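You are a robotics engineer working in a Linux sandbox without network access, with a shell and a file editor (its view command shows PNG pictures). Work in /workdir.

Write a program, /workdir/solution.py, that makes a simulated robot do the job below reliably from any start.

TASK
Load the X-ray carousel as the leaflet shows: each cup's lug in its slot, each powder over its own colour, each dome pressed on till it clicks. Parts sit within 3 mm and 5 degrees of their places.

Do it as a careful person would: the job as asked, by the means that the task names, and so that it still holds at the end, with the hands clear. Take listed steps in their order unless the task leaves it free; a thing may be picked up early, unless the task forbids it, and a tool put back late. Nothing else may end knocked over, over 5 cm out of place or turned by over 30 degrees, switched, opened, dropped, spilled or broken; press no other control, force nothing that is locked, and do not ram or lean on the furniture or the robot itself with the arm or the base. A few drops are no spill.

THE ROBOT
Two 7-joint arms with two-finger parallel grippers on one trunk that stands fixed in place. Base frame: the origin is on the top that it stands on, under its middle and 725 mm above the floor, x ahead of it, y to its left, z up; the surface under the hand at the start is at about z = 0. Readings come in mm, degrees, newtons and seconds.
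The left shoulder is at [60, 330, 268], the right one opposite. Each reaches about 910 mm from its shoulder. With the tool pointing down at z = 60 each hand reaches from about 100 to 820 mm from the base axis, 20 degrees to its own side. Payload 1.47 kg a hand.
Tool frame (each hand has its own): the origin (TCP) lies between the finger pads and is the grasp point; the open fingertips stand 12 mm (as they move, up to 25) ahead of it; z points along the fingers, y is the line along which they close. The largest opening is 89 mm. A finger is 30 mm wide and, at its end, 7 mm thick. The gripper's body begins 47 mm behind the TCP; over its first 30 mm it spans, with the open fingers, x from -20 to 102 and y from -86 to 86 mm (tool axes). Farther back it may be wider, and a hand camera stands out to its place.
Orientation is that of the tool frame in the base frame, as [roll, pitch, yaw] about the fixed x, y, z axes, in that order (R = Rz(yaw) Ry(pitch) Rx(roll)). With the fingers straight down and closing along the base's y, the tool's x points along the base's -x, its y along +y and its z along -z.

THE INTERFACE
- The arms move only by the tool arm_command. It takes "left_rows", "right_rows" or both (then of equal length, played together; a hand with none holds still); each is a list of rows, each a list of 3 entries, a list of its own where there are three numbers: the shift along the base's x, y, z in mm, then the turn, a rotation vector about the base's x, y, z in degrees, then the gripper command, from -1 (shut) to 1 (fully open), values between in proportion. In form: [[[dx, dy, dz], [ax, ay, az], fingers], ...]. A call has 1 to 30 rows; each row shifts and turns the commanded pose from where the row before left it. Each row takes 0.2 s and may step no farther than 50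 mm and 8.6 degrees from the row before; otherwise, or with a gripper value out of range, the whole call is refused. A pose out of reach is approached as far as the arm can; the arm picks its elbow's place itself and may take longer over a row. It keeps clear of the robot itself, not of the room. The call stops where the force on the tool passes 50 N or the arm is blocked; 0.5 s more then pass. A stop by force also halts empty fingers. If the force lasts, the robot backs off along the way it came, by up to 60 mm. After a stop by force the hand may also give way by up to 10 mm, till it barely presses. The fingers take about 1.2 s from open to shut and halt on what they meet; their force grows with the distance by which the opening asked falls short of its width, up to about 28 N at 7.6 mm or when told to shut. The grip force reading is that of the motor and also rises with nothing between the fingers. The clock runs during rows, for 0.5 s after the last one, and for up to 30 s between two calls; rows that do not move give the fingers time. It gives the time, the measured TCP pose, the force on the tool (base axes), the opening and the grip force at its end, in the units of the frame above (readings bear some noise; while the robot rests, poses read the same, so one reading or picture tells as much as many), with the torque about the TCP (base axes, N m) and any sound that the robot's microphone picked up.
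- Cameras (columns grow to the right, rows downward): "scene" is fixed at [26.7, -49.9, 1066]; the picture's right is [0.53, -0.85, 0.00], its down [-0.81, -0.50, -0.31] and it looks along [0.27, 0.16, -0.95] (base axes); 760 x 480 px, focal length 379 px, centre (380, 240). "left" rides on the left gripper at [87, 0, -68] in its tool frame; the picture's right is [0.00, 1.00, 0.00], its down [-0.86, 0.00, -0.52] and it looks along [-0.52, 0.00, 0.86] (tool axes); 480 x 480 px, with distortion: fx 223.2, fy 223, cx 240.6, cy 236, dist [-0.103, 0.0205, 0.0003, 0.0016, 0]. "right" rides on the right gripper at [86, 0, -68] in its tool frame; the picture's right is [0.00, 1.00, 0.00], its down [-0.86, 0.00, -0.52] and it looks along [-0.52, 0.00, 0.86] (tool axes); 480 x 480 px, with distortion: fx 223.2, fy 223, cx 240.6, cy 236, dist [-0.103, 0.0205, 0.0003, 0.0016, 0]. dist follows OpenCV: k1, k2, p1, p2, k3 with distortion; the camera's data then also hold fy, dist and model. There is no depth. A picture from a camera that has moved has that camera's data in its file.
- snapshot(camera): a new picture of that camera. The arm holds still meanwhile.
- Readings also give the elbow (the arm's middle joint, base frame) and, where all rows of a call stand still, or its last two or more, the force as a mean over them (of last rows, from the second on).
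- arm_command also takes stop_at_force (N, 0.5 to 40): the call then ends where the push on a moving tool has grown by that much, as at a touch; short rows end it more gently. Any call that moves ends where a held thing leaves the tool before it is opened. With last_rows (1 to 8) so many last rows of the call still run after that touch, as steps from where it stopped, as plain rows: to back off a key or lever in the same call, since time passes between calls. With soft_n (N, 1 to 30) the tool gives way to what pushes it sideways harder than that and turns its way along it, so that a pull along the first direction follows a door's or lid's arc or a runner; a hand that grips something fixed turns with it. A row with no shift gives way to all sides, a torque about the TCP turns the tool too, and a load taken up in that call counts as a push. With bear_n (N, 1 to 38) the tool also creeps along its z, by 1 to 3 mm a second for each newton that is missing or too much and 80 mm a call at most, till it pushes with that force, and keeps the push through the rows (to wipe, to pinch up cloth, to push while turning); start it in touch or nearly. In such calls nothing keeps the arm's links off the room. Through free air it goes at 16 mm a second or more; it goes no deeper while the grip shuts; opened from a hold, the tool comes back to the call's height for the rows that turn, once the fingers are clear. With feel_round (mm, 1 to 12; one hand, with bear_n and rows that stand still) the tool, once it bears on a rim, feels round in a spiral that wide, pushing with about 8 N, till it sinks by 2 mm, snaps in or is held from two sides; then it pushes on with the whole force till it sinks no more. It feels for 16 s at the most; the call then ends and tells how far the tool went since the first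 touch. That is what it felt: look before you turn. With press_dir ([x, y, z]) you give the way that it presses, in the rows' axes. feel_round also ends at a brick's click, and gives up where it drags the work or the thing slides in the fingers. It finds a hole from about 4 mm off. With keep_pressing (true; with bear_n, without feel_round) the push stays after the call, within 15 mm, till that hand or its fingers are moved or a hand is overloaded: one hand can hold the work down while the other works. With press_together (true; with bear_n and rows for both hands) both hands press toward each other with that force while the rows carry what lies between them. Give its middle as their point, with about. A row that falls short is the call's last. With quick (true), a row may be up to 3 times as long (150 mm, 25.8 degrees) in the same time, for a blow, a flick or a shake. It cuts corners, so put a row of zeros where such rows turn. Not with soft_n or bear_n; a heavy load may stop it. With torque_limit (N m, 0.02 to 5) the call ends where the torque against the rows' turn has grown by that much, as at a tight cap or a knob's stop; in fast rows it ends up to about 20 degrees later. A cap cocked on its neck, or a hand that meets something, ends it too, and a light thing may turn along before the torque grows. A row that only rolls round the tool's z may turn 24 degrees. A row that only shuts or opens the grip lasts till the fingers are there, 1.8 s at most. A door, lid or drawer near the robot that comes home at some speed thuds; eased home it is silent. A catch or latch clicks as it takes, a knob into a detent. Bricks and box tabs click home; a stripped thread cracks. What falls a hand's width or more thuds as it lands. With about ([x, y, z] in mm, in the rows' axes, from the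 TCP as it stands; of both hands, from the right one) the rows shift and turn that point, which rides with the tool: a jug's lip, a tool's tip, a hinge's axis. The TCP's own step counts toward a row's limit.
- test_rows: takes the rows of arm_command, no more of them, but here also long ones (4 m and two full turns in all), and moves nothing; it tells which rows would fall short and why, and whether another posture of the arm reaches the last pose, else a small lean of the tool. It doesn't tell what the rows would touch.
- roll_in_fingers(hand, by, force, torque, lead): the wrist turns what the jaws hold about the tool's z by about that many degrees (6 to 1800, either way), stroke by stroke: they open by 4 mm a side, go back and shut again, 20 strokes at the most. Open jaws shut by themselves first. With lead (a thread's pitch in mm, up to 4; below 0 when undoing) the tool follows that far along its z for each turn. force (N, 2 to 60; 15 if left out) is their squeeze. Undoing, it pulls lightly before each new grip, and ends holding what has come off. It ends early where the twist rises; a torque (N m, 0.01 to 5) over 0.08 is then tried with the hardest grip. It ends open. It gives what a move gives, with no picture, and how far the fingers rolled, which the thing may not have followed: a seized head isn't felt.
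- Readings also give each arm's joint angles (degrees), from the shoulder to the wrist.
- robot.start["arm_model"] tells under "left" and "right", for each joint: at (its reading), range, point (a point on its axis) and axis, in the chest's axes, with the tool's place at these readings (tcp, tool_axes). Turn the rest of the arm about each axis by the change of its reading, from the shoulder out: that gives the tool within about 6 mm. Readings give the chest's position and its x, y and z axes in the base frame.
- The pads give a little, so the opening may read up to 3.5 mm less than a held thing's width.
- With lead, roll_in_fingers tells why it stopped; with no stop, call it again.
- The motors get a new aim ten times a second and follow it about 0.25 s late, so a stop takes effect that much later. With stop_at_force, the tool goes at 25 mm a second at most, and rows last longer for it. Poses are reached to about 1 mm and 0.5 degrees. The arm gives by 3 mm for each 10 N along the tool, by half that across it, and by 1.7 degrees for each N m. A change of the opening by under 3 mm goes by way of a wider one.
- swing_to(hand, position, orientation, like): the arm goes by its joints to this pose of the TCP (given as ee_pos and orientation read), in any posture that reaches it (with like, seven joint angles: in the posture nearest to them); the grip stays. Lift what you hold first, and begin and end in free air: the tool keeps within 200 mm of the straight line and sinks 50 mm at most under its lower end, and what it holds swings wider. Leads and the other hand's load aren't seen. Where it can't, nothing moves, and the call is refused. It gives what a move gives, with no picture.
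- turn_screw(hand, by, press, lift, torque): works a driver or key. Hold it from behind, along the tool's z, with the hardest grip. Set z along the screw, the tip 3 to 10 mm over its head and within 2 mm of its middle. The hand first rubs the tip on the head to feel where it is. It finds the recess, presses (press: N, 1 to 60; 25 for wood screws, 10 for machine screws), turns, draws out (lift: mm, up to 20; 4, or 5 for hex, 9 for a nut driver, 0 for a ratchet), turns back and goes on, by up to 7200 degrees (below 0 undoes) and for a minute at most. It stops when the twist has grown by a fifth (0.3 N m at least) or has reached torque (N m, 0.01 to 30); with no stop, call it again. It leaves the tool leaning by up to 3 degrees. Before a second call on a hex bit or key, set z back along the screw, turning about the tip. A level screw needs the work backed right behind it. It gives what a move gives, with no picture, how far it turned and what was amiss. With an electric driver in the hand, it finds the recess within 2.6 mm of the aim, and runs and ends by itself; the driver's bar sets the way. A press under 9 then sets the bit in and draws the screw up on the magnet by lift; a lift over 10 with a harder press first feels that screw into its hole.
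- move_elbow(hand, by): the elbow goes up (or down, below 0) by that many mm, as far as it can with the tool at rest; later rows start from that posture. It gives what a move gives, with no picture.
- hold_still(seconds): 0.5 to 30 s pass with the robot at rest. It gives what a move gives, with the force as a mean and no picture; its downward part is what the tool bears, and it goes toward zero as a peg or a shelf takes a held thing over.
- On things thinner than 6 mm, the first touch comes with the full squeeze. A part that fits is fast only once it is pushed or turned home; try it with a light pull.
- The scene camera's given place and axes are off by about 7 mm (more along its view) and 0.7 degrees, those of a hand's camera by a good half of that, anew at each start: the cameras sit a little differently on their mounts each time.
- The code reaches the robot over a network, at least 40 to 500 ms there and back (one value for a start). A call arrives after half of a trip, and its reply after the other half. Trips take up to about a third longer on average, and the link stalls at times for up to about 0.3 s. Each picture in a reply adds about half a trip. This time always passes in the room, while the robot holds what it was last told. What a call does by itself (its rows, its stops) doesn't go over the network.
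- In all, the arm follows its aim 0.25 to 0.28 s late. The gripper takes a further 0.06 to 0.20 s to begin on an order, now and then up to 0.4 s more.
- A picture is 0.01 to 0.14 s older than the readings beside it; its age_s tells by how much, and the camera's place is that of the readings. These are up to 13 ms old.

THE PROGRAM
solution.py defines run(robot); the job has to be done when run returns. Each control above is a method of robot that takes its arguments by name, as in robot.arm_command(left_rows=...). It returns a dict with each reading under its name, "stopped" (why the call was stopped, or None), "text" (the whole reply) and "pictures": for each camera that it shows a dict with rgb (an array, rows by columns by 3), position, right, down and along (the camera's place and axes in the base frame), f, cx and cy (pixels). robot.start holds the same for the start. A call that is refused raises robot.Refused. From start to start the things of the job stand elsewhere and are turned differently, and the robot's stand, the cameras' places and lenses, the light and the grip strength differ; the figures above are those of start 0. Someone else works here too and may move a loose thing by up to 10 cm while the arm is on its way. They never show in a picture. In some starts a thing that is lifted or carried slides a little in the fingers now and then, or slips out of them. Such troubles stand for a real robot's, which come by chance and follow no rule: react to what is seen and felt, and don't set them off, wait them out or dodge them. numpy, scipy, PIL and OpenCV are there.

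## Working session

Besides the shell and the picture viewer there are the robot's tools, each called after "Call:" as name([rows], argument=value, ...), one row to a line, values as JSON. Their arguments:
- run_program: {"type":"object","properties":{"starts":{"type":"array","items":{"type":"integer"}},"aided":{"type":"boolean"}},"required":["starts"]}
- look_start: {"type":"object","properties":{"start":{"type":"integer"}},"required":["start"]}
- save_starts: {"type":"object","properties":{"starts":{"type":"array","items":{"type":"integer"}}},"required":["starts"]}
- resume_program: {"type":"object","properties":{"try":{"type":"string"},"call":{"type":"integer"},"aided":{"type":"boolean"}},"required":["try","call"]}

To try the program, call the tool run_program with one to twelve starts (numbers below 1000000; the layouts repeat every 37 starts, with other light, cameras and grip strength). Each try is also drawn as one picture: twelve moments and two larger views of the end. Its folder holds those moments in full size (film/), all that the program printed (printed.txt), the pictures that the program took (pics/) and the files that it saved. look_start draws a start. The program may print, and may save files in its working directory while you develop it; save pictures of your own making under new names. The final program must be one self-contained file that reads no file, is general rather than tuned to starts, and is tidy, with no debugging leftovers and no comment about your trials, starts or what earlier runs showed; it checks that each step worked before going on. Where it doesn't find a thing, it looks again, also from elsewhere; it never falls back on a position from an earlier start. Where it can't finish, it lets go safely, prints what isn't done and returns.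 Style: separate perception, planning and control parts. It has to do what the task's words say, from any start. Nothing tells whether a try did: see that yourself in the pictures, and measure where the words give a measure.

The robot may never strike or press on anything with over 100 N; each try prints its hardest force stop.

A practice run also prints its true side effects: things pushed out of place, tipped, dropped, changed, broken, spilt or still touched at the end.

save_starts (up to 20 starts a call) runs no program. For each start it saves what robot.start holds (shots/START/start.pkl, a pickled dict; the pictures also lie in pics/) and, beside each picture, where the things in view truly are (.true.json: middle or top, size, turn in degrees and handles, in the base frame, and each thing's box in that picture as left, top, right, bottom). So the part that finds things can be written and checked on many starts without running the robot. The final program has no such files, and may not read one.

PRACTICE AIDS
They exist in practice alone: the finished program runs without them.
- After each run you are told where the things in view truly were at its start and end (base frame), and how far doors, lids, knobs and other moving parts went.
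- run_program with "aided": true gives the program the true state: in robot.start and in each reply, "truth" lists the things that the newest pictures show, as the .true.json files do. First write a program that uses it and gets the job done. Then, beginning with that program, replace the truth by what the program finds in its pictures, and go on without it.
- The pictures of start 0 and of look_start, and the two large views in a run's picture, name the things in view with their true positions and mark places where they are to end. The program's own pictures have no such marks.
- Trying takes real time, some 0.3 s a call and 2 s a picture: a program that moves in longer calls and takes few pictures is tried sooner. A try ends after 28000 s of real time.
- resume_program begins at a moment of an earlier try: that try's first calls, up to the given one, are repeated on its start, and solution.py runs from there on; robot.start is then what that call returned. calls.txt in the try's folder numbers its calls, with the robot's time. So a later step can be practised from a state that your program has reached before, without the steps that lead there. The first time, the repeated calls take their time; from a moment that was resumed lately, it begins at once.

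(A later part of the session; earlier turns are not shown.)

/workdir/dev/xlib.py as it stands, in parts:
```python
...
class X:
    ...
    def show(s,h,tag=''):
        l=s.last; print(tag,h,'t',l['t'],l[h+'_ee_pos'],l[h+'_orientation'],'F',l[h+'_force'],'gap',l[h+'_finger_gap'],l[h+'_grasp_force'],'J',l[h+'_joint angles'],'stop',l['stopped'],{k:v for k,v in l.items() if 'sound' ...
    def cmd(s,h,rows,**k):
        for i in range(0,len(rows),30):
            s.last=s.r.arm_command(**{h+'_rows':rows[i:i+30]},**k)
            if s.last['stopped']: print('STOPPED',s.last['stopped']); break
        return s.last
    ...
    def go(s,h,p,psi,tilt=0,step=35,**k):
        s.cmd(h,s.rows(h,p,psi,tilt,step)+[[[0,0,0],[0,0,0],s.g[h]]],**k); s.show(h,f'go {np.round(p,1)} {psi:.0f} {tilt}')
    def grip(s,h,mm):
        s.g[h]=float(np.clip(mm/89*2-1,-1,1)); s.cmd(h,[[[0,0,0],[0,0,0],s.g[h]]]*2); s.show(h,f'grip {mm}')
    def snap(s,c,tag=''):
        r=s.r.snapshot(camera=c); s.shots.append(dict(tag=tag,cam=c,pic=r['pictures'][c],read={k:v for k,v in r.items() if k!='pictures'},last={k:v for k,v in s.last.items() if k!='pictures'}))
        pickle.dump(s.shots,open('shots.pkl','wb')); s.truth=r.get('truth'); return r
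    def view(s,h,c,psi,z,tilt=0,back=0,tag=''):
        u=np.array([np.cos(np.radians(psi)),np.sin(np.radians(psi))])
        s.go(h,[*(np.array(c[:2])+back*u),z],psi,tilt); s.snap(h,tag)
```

View /workdir/m.png

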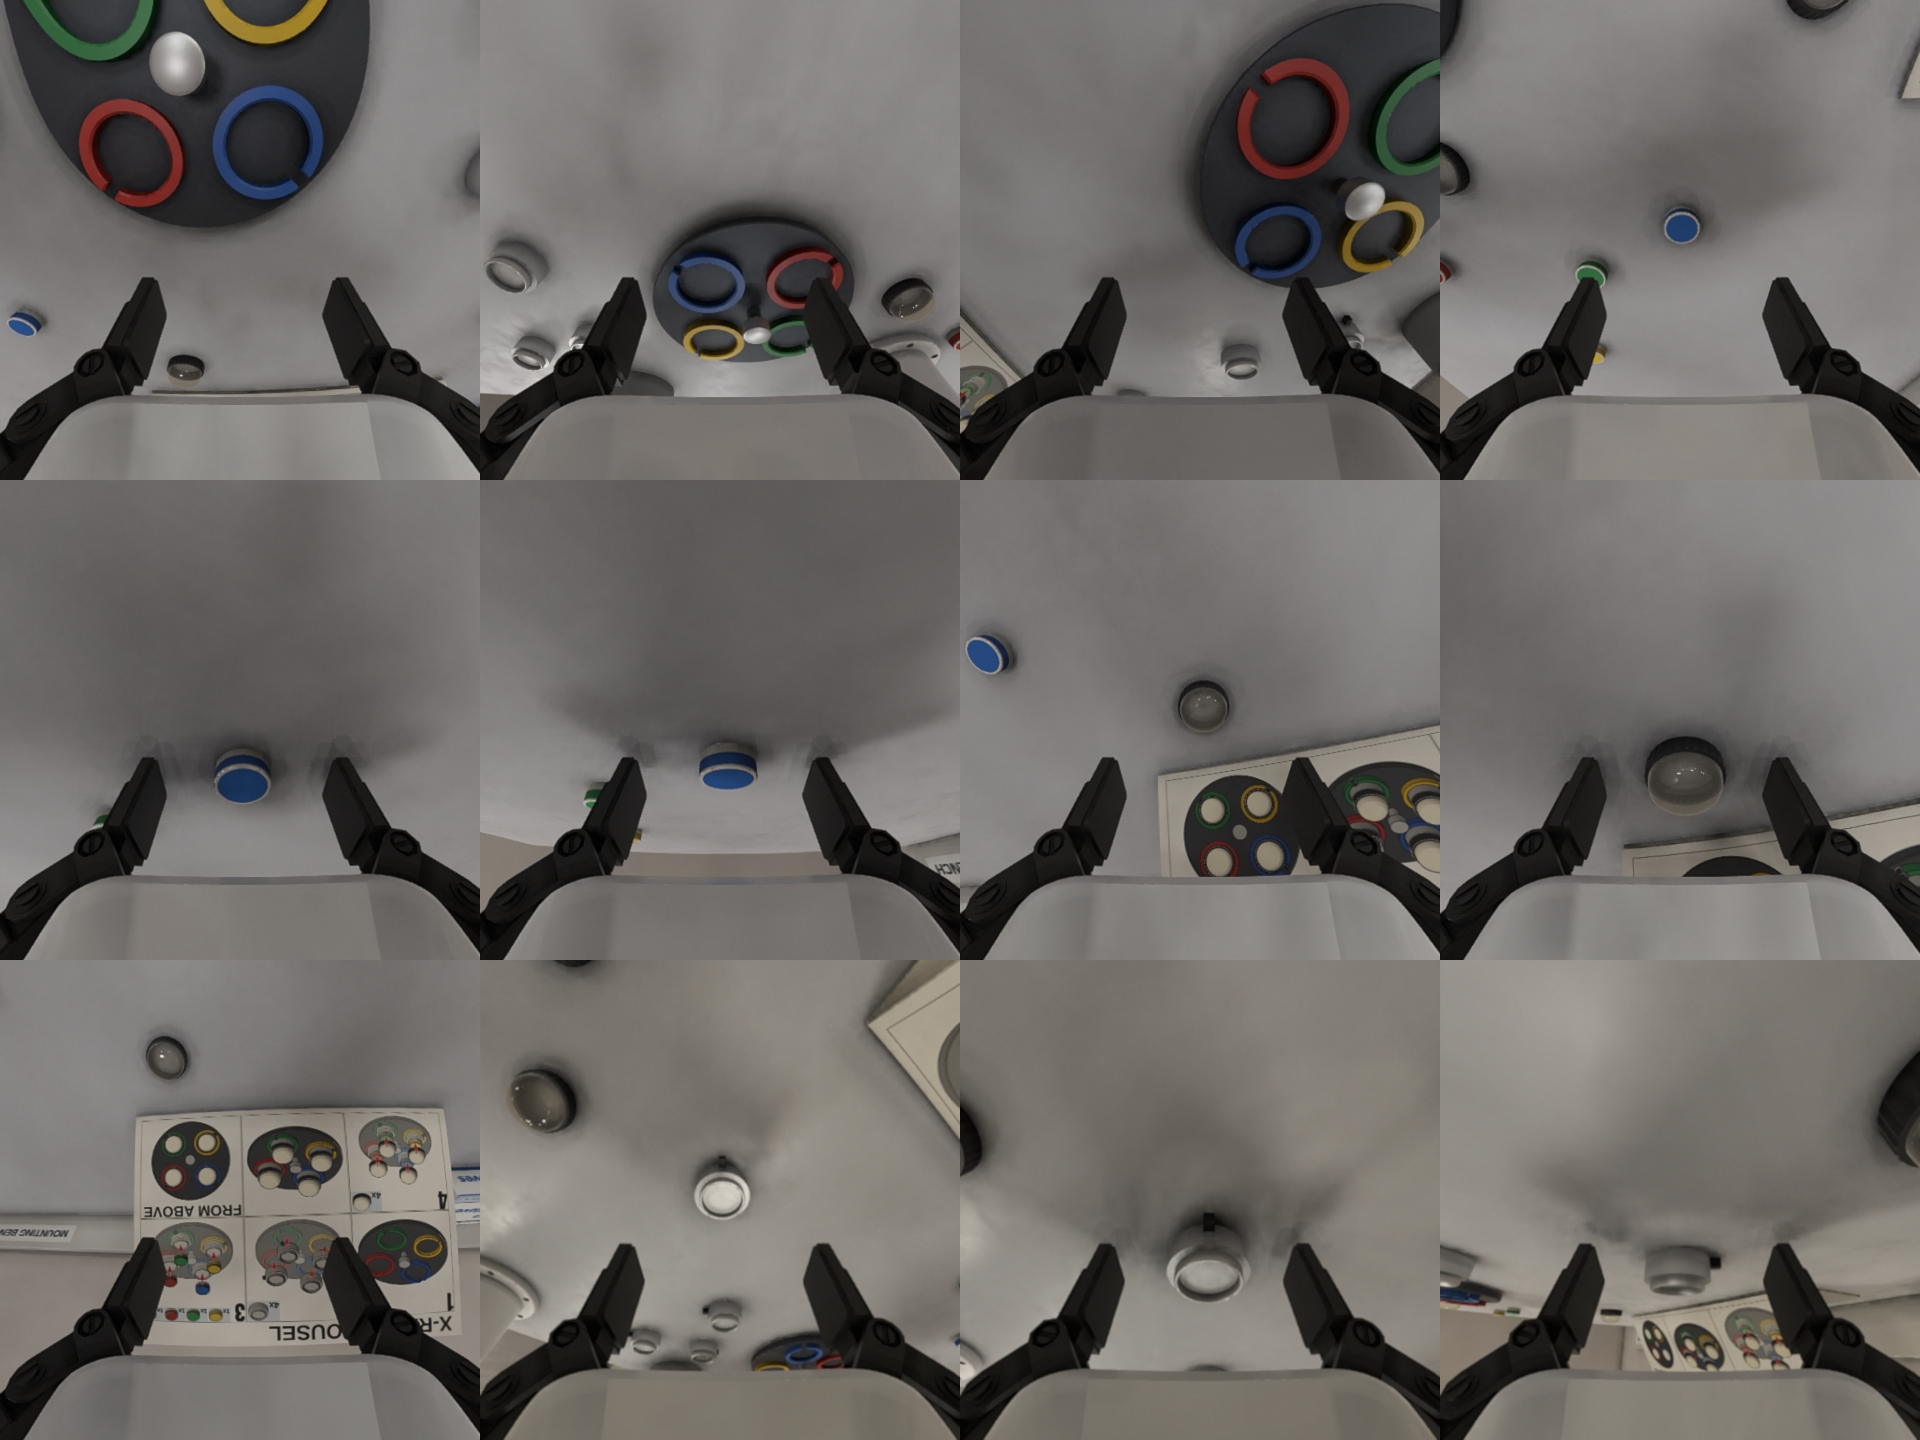

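```bash
cd /workdir; python3 -c "
import cv2,numpy as np,pickle
S=pickle.load(open('runs/004_start3/shots.pkl','rb'))
ims=[s['pic']['rgb'][:,:,::-1] for s in S]
def crop(i,cx,cy,r):
    c=ims[i][cy-r:cy+r,cx-r:cx+r][::-1,::-1]
    c=(255*(c/255.)**0.7).astype('uint8')
    return cv2.resize(c,(480,480),interpolation=cv2.INTER_CUBIC)
r1=np.hstack([crop(19,242,310,48),crop(15,250,300,56),crop(9,248,286,48)])
r2=np.hstack([crop(11,246,295,56),crop(3,265,300,80),crop(12,295,260,160)])
cv2.imwrite('m.png',np.vstack([r1,r2]))
"
```

```text
(no output)
```

View /workdir/m.png

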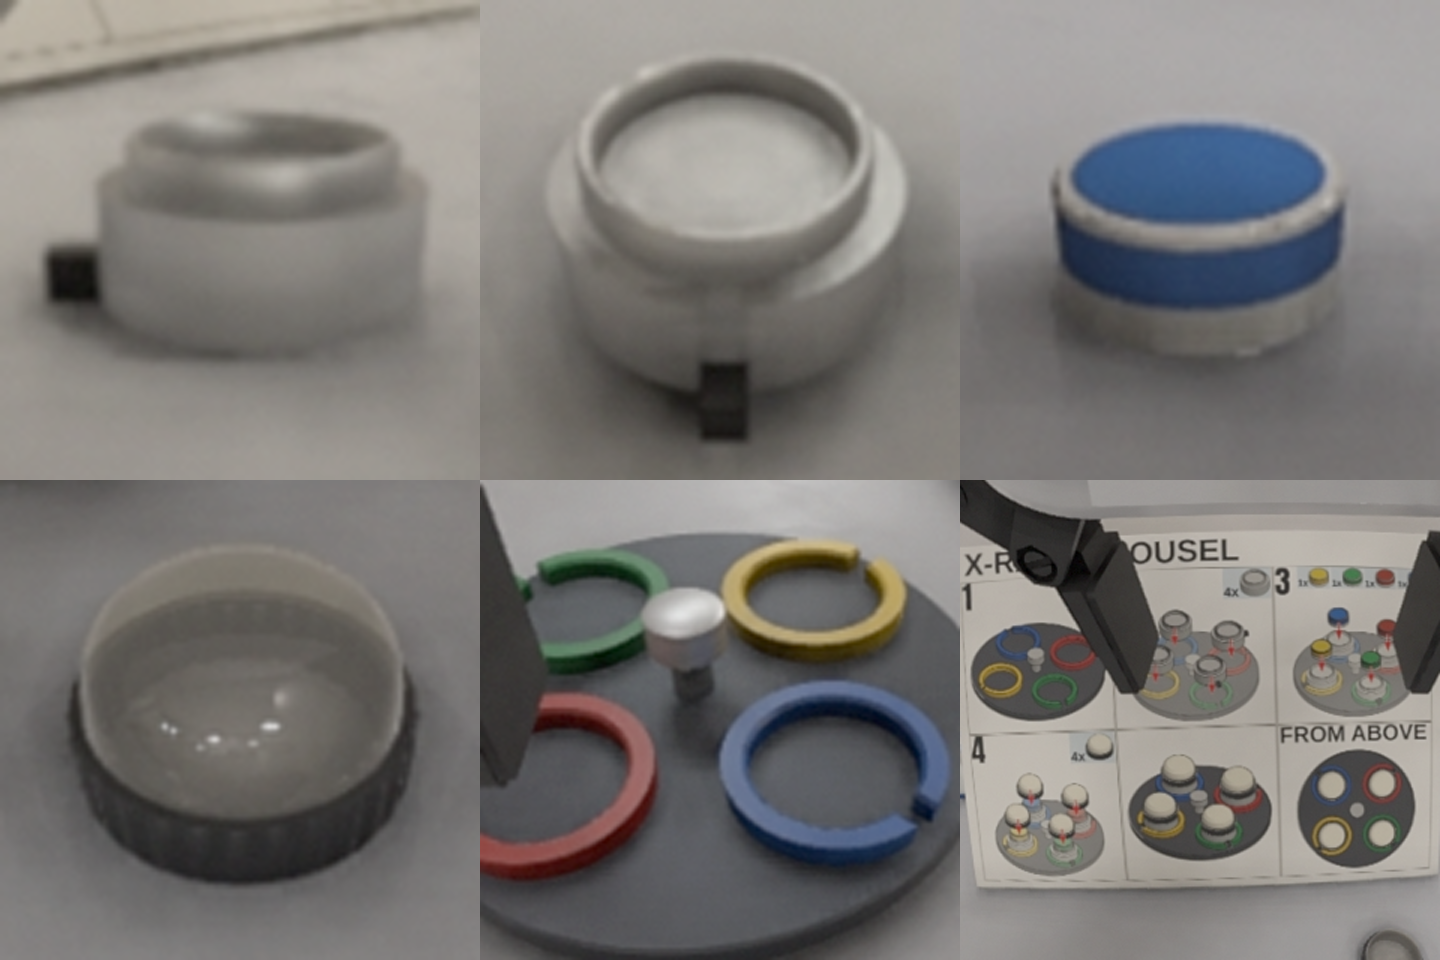

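```bash
cd /workdir; cat > dev/cv0.py <<'EOF'
import numpy as np, cv2, pickle
from scipy.spatial.transform import Rotation as Rot
from scipy.optimize import least_squares
class V:
    def __init__(s,pic):
        s.rgb=pic['rgb'].astype(np.float32); s.pic=pic
        R=np.array([pic['right'],pic['down'],pic['along']]).T
        u,_,vt=np.linalg.svd(R); s.R0=u@vt; s.p0=np.array(pic['position'],float); s.set(np.zeros(7))
    def set(s,d):
        s.R=s.R0@Rot.from_rotvec(d[3:6],degrees=True).as_matrix(); s.p=s.p0+s.R0@d[:3]; s.fs=1+(d[6] if len(d)>6 else 0)/100
    def proj(s,P):
        q=(np.asarray(P)-s.p)@s.R; x=q[...,0]/q[...,2]; y=q[...,1]/q[...,2]
        k1,k2,p1,p2,k3=s.pic.get('dist',np.zeros(5)); r=x*x+y*y; g=1+k1*r+k2*r*r+k3*r**3
        return np.stack([s.fs*s.pic['f']*(x*g+2*p1*x*y+p2*(r+2*x*x))+s.pic['cx'],s.fs*s.pic.get('fy',s.pic['f'])*(y*g+p1*(r+2*y*y)+2*p2*x*y)+s.pic['cy']],-1)
def samp(im,uv): return cv2.remap(im,uv[...,0].astype('f4'),uv[...,1].astype('f4'),cv2.INTER_CUBIC)
def circ(c,r,z,a): return np.stack([c[0]+r*np.cos(a),c[1]+r*np.sin(a),z+0*a],-1)
def overlay(v,curves,c,r,size=720,gam=.7):
    k=size/(2*r); M=np.array([[k,0,-k*(c[0]-r)],[0,k,-k*(c[1]-r)]])
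    im=cv2.warpAffine((255*(v.rgb[:,:,::-1]/255)**gam).astype('uint8'),M,(size,size),flags=cv2.INTER_CUBIC)
    for P in curves:
        for u in v.proj(P): cv2.circle(im,tuple(np.round((M@[*u,1])*16).astype(int).tolist()),14,(255,0,255),-1,cv2.LINE_AA,4)
    return im[::-1,::-1]
EOF
cat > dev/g1.py <<'EOF'
from cv0 import *
S=pickle.load(open('../runs/004_start3/shots.pkl','rb'))
vs=[V(s['pic']) for s in S[:7]]
g=np.mgrid[-100:100:.5,-100:100:.5]
o=[]
for i in (0,4,5,6):
    P=np.stack([184+g[1],-144-g[0],14+0*g[0]],-1); o.append(samp(vs[i].rgb,vs[i].proj(P))[:,:,::-1])
cv2.imwrite('../m.png',np.hstack(o))
EOF
cd dev; python3 g1.py
```

```text
[ WARN:0@0.526] global loadsave.cpp:1063 imwrite_ Unsupported depth image for selected encoder is fallbacked to CV_8U.
```

View /workdir/m.png

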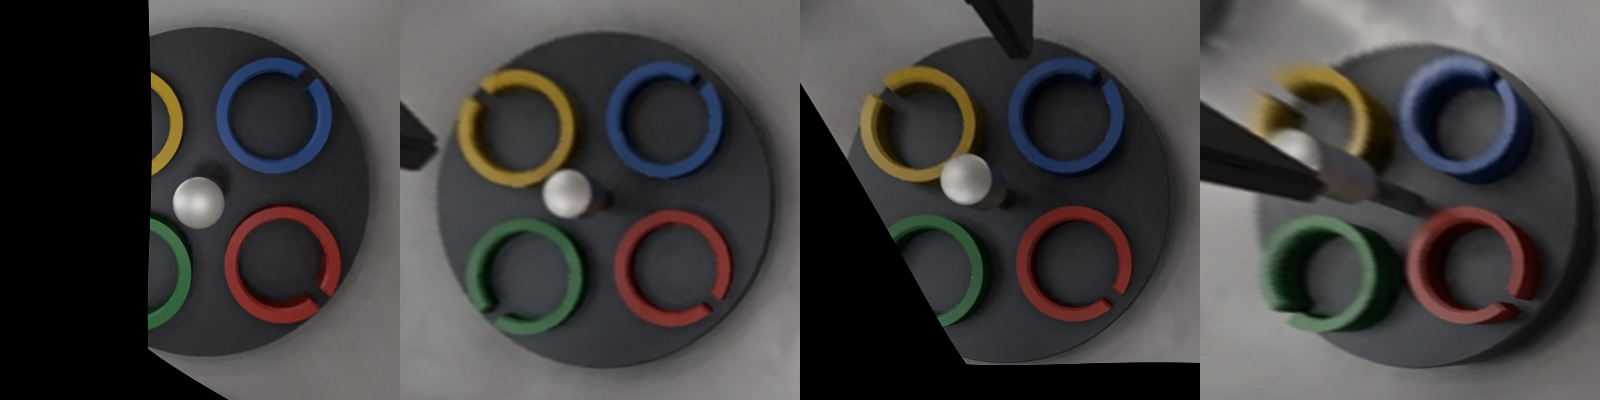

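```bash
cd /workdir/dev; cat > g2.py <<'EOF'
from cv0 import *
from scipy.ndimage import gaussian_filter1d
S=pickle.load(open('../runs/004_start3/shots.pkl','rb'))
vs=[V(s['pic']) for s in S[:7]]
for v in vs:
    v.ch=(v.rgb.max(2)-v.rgb.min(2)); v.gr=v.rgb.mean(2); v.mx=v.rgb.max(2)
names='x y yaw Rc rin rout ztop zpl Rp dx dy dz rx ry rz f'.split()
p=np.array([184,-144,-42,52.5,23,29,14,8,88,0,0,0,0,0,0,0.])
def model(p,v,sel=None):
    out=[];N=[];K=[]
    for k in range(4):
        a0=np.radians(p[2]+90*k); c=p[:2]+p[3]*np.array([np.cos(a0),np.sin(a0)]); a=a0+np.radians(np.arange(20,341,8))
        n=np.stack([np.cos(a),np.sin(a),0*a],-1)
        for j,(r,z,sg) in enumerate([(p[5],p[6],1),(p[4],p[6],-1),(p[5],p[7],1),(p[4],p[7],-1)]):
            out.append(circ(c,r,z,a)); N.append(sg*n); K+= [j]*len(a)
    a=np.radians(np.arange(0,360,4)); out.append(circ(p[:2],p[8],p[7],a)); N.append(np.stack([np.cos(a),np.sin(a),0*a],-1)); K+=[4]*len(a)
    return np.vstack(out),np.vstack(N),np.array(K)
for it,L in enumerate([9,7,5,4,3,2,2,2,2]):
    obs=[]
    for v in vs:
        v.set(p[9:]); P,N,K=model(p,v); d=v.p-P; d/=np.linalg.norm(d,axis=1)[:,None]; face=(d*N).sum(1)
        uv=v.proj(P); T=v.proj(P+.1*np.cross([0,0,1],N))-uv; n=np.stack([T[:,1],-T[:,0]],1); n/=np.linalg.norm(n,axis=1)[:,None]
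        n*=np.sign(((v.proj(P+.1*N)-uv)*n).sum(1))[:,None]
        ok=np.where((K==2)|(K==3),face>0.15,face<0)&(uv.min(1)>10)&(uv.max(1)<470)&((uv[:,1]<272)|((abs(uv[:,0]-243)<72)&(uv[:,1]<385)))
        t=np.arange(-L-2,L+2.01,.25); G=uv[:,None]+n[:,None]*t[None,:,None]
        pr=np.where((K==4)[:,None],-samp(v.gr,G),samp(v.ch,G)); g=-gaussian_filter1d(pr,3,order=1,axis=1)*4
        i=g[:,8:-8].argmax(1)+8; r=np.arange(len(i)); a,b,c=g[r,i-1],g[r,i],g[r,i+1]
        off=t[i]+.25*np.clip(.5*(a-c)/(a-2*b+c-1e-9),-1,1); ok&=(b>4)&(b>=a)&(b>=c)
        obs.append((ok,uv+n*off[:,None],n,K))
    def res(p):
        o=[]
        for v,(ok,u,n,K) in zip(vs,obs):
            v.set(p[9:]); o.append(((v.proj(model(p,v)[0])-u)*n).sum(1)[ok])
        return np.concatenate(o+[[p[15]*(100 if it<8 else 0)]])
    r=least_squares(res,p,loss='cauchy',f_scale=.3 if L<4 else 1); p=r.x
    if it>6: print(len(r.fun),np.median(abs(r.fun)).round(3),dict(zip(names,p.round(2).tolist())))
    if it==7: np.save('calR.npy',p[9:])
KK=np.concatenate([K[ok] for ok,u,n,K in obs]); VV=np.concatenate([0*K[ok]+i for i,(ok,u,n,K) in enumerate(obs)])
print([np.median(r.fun[:-1][KK==k]).round(2) for k in range(5)],[np.median(abs(r.fun[:-1][VV==k])).round(2) for k in range(7)])
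for v,(ok,u,n,K) in zip(vs,obs):
    f=lambda q:((v.proj(model(np.r_[p[:3]+q[:3],p[3:]],v)[0]+[0,0,q[3]])-u)*n).sum(1)[ok]
    print(least_squares(f,np.zeros(4),loss='cauchy',f_scale=.3).x.round(2))
for s in S[::3]:
    h=s['cam'];l=s['last'];R=Rot.from_euler('xyz',l[h+'_orientation'],degrees=True).as_matrix();v=V(s['pic'])
    print(h,(R.T@(v.p0-l[h+'_ee_pos'])).round(2),Rot.from_matrix(R.T@v.R0).as_euler('xyz',degrees=True).round(2))
EOF
python3 g2.py
```

```text
1808 0.296 {'x': 183.1, 'y': -143.33, 'yaw': -41.57, 'Rc': 52.89, 'rin': 22.53, 'rout': 29.07, 'ztop': 17.81, 'zpl': 16.7, 'Rp': 82.32, 'dx': -2.8, 'dy': -0.44, 'dz': -5.15, 'rx': -0.18, 'ry': 0.32, 'rz': -0.01, 'f': 0.0}
1808 0.294 {'x': 183.16, 'y': -143.29, 'yaw': -41.59, 'Rc': 52.84, 'rin': 22.48, 'rout': 29.07, 'ztop': 17.81, 'zpl': 16.79, 'Rp': 82.19, 'dx': -2.79, 'dy': -0.42, 'dz': -5.54, 'rx': -0.19, 'ry': 0.31, 'rz': 0.0, 'f': 0.32}
[np.float64(-0.09), np.float64(0.2), np.float64(0.75), np.float64(-0.23), np.float64(0.01)] [np.float64(0.24), np.float64(0.25), np.float64(0.39), np.float64(0.39), np.float64(0.22), np.float64(0.3), np.float64(0.37)]
[-0.05  0.1  -0.03  0.06]
[ 0.03 -0.05 -0.03  0.01]
[-0.16 -0.17 -0.12 -0.01]
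[-0.03  0.15  0.06 -0.1 ]
[ 0.09 -0.13  0.02  0.12]
[0.1  0.01 0.   0.06]
[-0.64  0.17 -0.12 -0.27]
right [ 87.2    0.38 -67.2 ] [-31.14   0.1   89.94]
right [ 85.8  -0.9 -67.6] [-3.114e+01 -2.000e-02  8.987e+01]
right [ 86.32   0.22 -66.94] [-3.108e+01 -3.000e-02  8.998e+01]
right [ 87.11  -0.7  -67.27] [-3.110e+01 -1.000e-02  8.994e+01]
right [ 87.55   0.46 -67.59] [-3.117e+01  7.000e-02  8.993e+01]
left [ 87.6    0.35 -68.6 ] [-3.107e+01  2.000e-02  8.996e+01]
left [ 86.46   0.74 -68.5 ] [-31.2   -0.    90.01]
```

```bash
cd /workdir/dev; sed -i 's/ok=np.where((K==2)|(K==3),face>0.15,face<0)/ok=np.where((K==2)|(K==3),False,face<0)/' g2.py; cat >> g2.py <<'EOF'
o=[]
for i,c,r in ((6,None,90),(5,(340,160),130)):
    v=vs[i]; P,N,K=model(p,v); c=c or v.proj([p[0],p[1],10]); o.append(overlay(v,[P,circ(p[:2],88,0,np.arange(0,6.28,.07))],c,r,800))
cv2.imwrite('../m.png',np.hstack(o))
EOF
python3 g2.py 2>&1 | grep -v -e '^right' -e '^left'
```

```text
numpy/_core/fromnumeric.py:3860: RuntimeWarning: Mean of empty slice.
  return _methods._mean(a, axis=axis, dtype=dtype,
numpy/_core/_methods.py:144: RuntimeWarning: invalid value encountered in scalar divide
  ret = ret.dtype.type(ret / rcount)
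1297 0.181 {'x': 183.03, 'y': -143.6, 'yaw': -41.44, 'Rc': 52.92, 'rin': 22.68, 'rout': 29.17, 'ztop': 17.67, 'zpl': 9.71, 'Rp': 87.99, 'dx': -2.97, 'dy': -0.49, 'dz': -5.9, 'rx': -0.2, 'ry': 0.38, 'rz': -0.13, 'f': 0.41}
1297 0.179 {'x': 183.04, 'y': -143.6, 'yaw': -41.44, 'Rc': 52.92, 'rin': 22.68, 'rout': 29.17, 'ztop': 17.68, 'zpl': 9.72, 'Rp': 87.99, 'dx': -2.97, 'dy': -0.48, 'dz': -5.92, 'rx': -0.2, 'ry': 0.38, 'rz': -0.13, 'f': 0.42}
[np.float64(-0.02), np.float64(0.03), np.float64(nan), np.float64(nan), np.float64(-0.01)] [np.float64(0.21), np.float64(0.16), np.float64(0.26), np.float64(0.18), np.float64(0.14), np.float64(0.16), np.float64(0.2)]
[-0.1   0.12 -0.06  0.09]
[ 0.06 -0.03  0.02  0.05]
[-0.15 -0.22 -0.03 -0.08]
[0.05 0.13 0.07 0.01]
[ 0.02 -0.12 -0.02 -0.03]
[ 0.08  0.02 -0.03  0.04]
[ 0.04  0.05 -0.06 -0.01]
```

View /workdir/m.png

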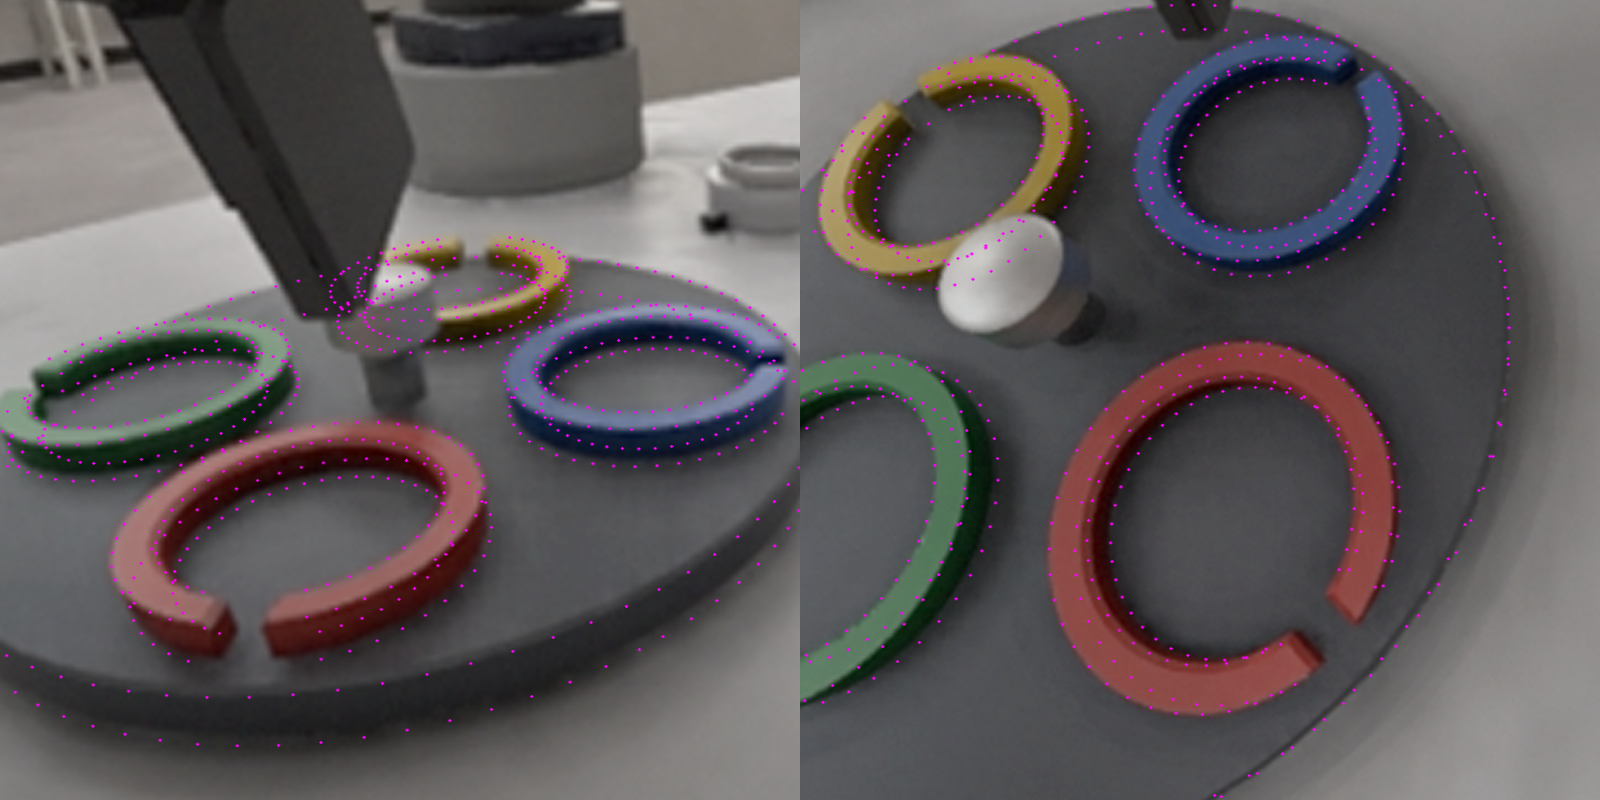

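```bash
cd /workdir && cat > dev/e2.py <<'EOF'
def U(a): return np.array([np.cos(np.radians(a)),np.sin(np.radians(a))])
def run(robot):
    x=X(robot); h='right'
    def rel(d,n=1,tag='',**k):
        x.cmd(h,[[(np.array(d)/n).tolist(),[0,0,0],x.g[h]]]*n,**k); l=x.last
        print('  rel',d,k,'t',l['t'],l[h+'_ee_pos'],l[h+'_orientation'],'F',l[h+'_force'],'gap',l[h+'_finger_gap'],l['stopped'],[ln for ln in l['text'].split('\n') if not ln.startswith(('left','right','chest','t:'))])
    def tr(name,near):
        x.snap('scene','truth'); t=min([t for t in x.truth if name in t['name']],key=lambda t:np.linalg.norm(np.array(t['centre'][:2])-near)); print('TRUTH',t); return t
    def cam(tag):
        r=x.snap(h,tag); p=r['pictures'][h]; print('   cam',p['position'],p['along'],p['right'])
    x.go('left',[300,400,250],100)
    x.go(h,[280,-130,100],45)
    x.go(h,[400,-100,60],0); cam('m')
    for i in range(2): x.last=robot.hold_still(seconds=1); x.show(h,'hold')
    cam('m')
    for d in ([.5,0,0],[.5,0,0],[0,.5,0],[-.5,0,0],[0,0,-20],[0,0,20]): rel(d); cam('m')
    rel([0,0,0])
    for gap in (89,60,44,30,0):
        x.grip(h,gap); cam(f'gap{gap}'); x.go(h,[400,-100,32],0); rel([0,0,-24],24,stop_at_force=2); rel([0,0,0],3); rel([0,0,20])
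    x.grip(h,65)
    x.go(h,[300,-100,100],0)
    c=tr('carousel',[0,0]); C=np.array(c['centre'][:2]); a=c['yaw']+135; ring=C+53*U(a)
    for psi,z in ((-60,120),(30,80),(120,120)): x.view(h,C,psi,z,0,-30,'car')
    t=tr('cup',[225,61]); p=np.array(t['centre'][:2])-4*U(t['yaw'])
    x.view(h,p,t['yaw'],70,tag='cup'); x.view(h,p,t['yaw'],30,tag='cup'); x.grip(h,0); cam('cupheld'); rel([0,0,60],3); cam('cupheld')
    x.go(h,[*ring,90],a); x.go(h,[*ring,55],a); cam('cupover')
    rel([0,0,-20],20,stop_at_force=4); cam('cupin'); tr('cup',ring)
    x.grip(h,56); rel([0,0,50],3); cam('cupdone'); tr('cup',ring)
    t=tr('blue',[0,0]); p=np.array(t['centre'][:2])
    x.view(h,p,0,90,tag='pow'); x.view(h,p,0,31,tag='pow'); x.grip(h,0); cam('powheld'); rel([0,0,60],3)
    x.go(h,[*ring,90],a); x.go(h,[*ring,70],a); cam('powover')
    rel([0,0,-20],20,stop_at_force=4); cam('powin'); tr('blue',ring)
    x.grip(h,60); rel([0,0,50],3); cam('powdone'); tr('blue',ring)
    t=tr('dome',[467,-183]); p=np.array(t['centre'][:2])
    x.go(h,[350,-150,100],130)
    x.view(h,p,130,90,tag='dome'); x.view(h,p,130,25,tag='dome'); x.grip(h,0); cam('domeheld'); rel([0,0,70],3)
    x.go(h,[350,-150,100],130)
    x.go(h,[*ring,95],a); x.go(h,[*ring,72],a); cam('domeover')
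    rel([0,0,-25],25,stop_at_force=4); cam('domein'); tr('dome',ring)
    for i in range(10):
        rel([0,0,-1.2],2)
        if abs(x.last[h+'_force'][2])>35: break
    cam('domepressed'); tr('dome',ring)
    x.grip(h,60); rel([0,0,50],3); cam('domedone'); tr('dome',ring)
EOF
cat dev/xlib.py dev/e2.py > solution.py
```

```text
(no output)
```

Call:
run_program(starts=[3], aided=true)

```text
start 3: the program ran to its end; ended at 191 s after 129 calls; force stops 0; side effects: none; picture: runs/005_start3/film.png
truly, at the start (base frame, mm): sample carousel middle [269.0, -117.0, 19.0], turned -91.0 degrees; sample cup middle [124.0, 19.0, 11.0], turned -93.0 degrees; blue powder sample middle [388.0, -346.0, 7.0], turned 64.0 degrees; sample cup middle [94.0, 111.0, 11.0], turned 107.0 degrees; red powder sample middle [118.0, -400.0, 7.0], turned -21.0 degrees; sample cup middle [225.0, 61.0, 11.0], turned 118.0 degrees; green powder sample middle [299.0, -401.0, 7.0], turned 122.0 degrees; sample cup middle [375.0, 176.0, 11.0], turned 37.0 degrees; yellow powder sample middle [268.0, -546.0, 7.0], turned 17.0 degrees; sample dome middle [455.0, 346.0, 12.0], turned 107.0 degrees; sample dome middle [353.0, 322.0, 12.0], turned 170.0 degrees; sample dome middle [187.0, -293.0, 12.0], turned -101.0 degrees; sample dome middle [467.0, -183.0, 12.0], turned 180.0 degrees; leaflet middle [628.0, -31.0, 133.0], turned -87.0 degrees; box of nitrile gloves middle [700.0, 380.0, 33.0], turned -86.0 degrees
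truly, at the end (base frame, mm): sample carousel middle [269.0, -117.0, 19.0], turned -91.0 degrees; sample cup middle [124.0, 19.0, 11.0], turned -93.0 degrees; blue powder sample middle [307.0, -79.0, 36.0], turned 111.0 degrees; sample cup middle [94.0, 111.0, 11.0], turned 107.0 degrees; red powder sample middle [118.0, -400.0, 7.0], turned -21.0 degrees; sample cup middle [310.0, -77.0, 23.0], turned 44.0 degrees; green powder sample middle [299.0, -401.0, 7.0], turned 122.0 degrees; sample cup middle [375.0, 176.0, 11.0], turned 37.0 degrees; sample dome middle [455.0, 346.0, 12.0], turned 107.0 degrees; sample dome middle [353.0, 322.0, 12.0], turned 170.0 degrees; sample dome middle [187.0, -293.0, 12.0], turned -101.0 degrees; sample dome middle [465.0, -181.0, 12.0], turned -165.0 degrees; leaflet middle [628.0, -31.0, 133.0], turned -87.0 degrees
on the row's line, as far along as the tool got
  rel [0, 0, -25] {'stop_at_force': 4} t 169.4 [307.1, -81.1, 67.6] [179.8, -0.1, 44.2] F [0.1, 0.1, -0.4] gap 0.1 stopped in row 7 (right hand): the force on the tool changed by as much as was asked; the commanded pose now lies on the row's line, as far along as the tool got ["stopped in row 7 (right hand): the force on the tool changed by as much as was asked; the commanded pose now lies on the row's line, as far along as the tool got"]
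   cam [368.2 -20.5 134.7] [-0.367  -0.3625 -0.8567] [ 0.6982 -0.7159  0.0038]
TRUTH {'name': 'sample dome', 'centre': [465.0, -181.0, 12.0], 'size': [44.0, 44.0, 24.0], 'yaw': -165.0, 'tilt': 0, 'foot_top_z': [0.0, 25.0]}
  rel [0, 0, -1.2] {} t 172.0 [306.6, -81.1, 67.6] [179.8, -0.1, 44.2] F [1.5, -0.2, 2.5] gap 0.1 None []
  rel [0, 0, -1.2] {} t 173.3 [306.6, -81.1, 67.5] [179.9, -0.1, 43.8] F [0.2, -0.3, 5.7] gap 0.1 None []
  rel [0, 0, -1.2] {} t 174.6 [306.7, -81.0, 67.5] [179.9, 0.0, 43.8] F [-1.7, -2.5, 9.9] gap 0.1 None []
  rel [0, 0, -1.2] {} t 175.9 [306.8, -80.8, 67.5] [179.9, 0.0, 43.8] F [-1.8, -2.4, 11.9] gap 0.1 None []
  rel [0, 0, -1.2] {} t 177.2 [307.0, -80.6, 67.5] [179.9, 0.0, 43.8] F [-3.4, -5.1, 14.1] gap 0.1 None []
  rel [0, 0, -1.2] {} t 178.6 [307.2, -80.6, 67.4] [180.0, 0.0, 43.8] F [-4.7, -2.7, 17.3] gap 0.1 None []
  rel [0, 0, -1.2] {} t 179.9 [307.7, -80.5, 67.2] [179.9, -0.1, 43.8] F [-4.9, -4.3, 22.6] gap 0.1 None []
  rel [0, 0, -1.2] {} t 181.2 [307.9, -80.2, 67.2] [179.9, 0.0, 43.7] F [-5.3, -6.6, 25.6] gap 0.1 None []
  rel [0, 0, -1.2] {} t 182.5 [308.0, -80.0, 67.1] [179.9, 0.1, 43.7] F [-5.1, -7.4, 28.9] gap 0.1 None []
  rel [0, 0, -1.2] {} t 183.8 [308.4, -79.7, 67.3] [-180.0, 0.2, 43.7] F [-8.3, -8.4, 33.0] gap 0.1 None []
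   cam [370.2 -19.1 133.9] [-0.375  -0.3606 -0.854 ] [ 6.923e-01 -7.215e-01  7.000e-04]
TRUTH {'name': 'sample dome', 'centre': [465.0, -181.0, 12.0], 'size': [44.0, 44.0, 24.0], 'yaw': -165.0, 'tilt': 0, 'foot_top_z': [0.0, 25.0]}
grip 60 right t 188.3 [307.7, -80.6, 67.2] [-179.9, 0.4, 43.7] F [-0.3, 0.4, -0.8] gap 60.4 0.0 J [81.6, -5.3, -37.2, 152.3, -5.8, 32.4, 5.7] stop None {}
  rel [0, 0, 50] {} t 189.8 [307.1, -81.7, 106.0] [179.9, -0.2, 43.7] F [-0.1, -0.9, 0.1] gap 60.4 None []
   cam [368.5 -21.  173.4] [-0.3715 -0.3577 -0.8568] [ 0.6919 -0.722   0.0014]
TRUTH {'name': 'sample dome', 'centre': [465.0, -181.0, 12.0], 'size': [44.0, 44.0, 24.0], 'yaw': -165.0, 'tilt': 0, 'foot_top_z': [0.0, 25.0]}
```

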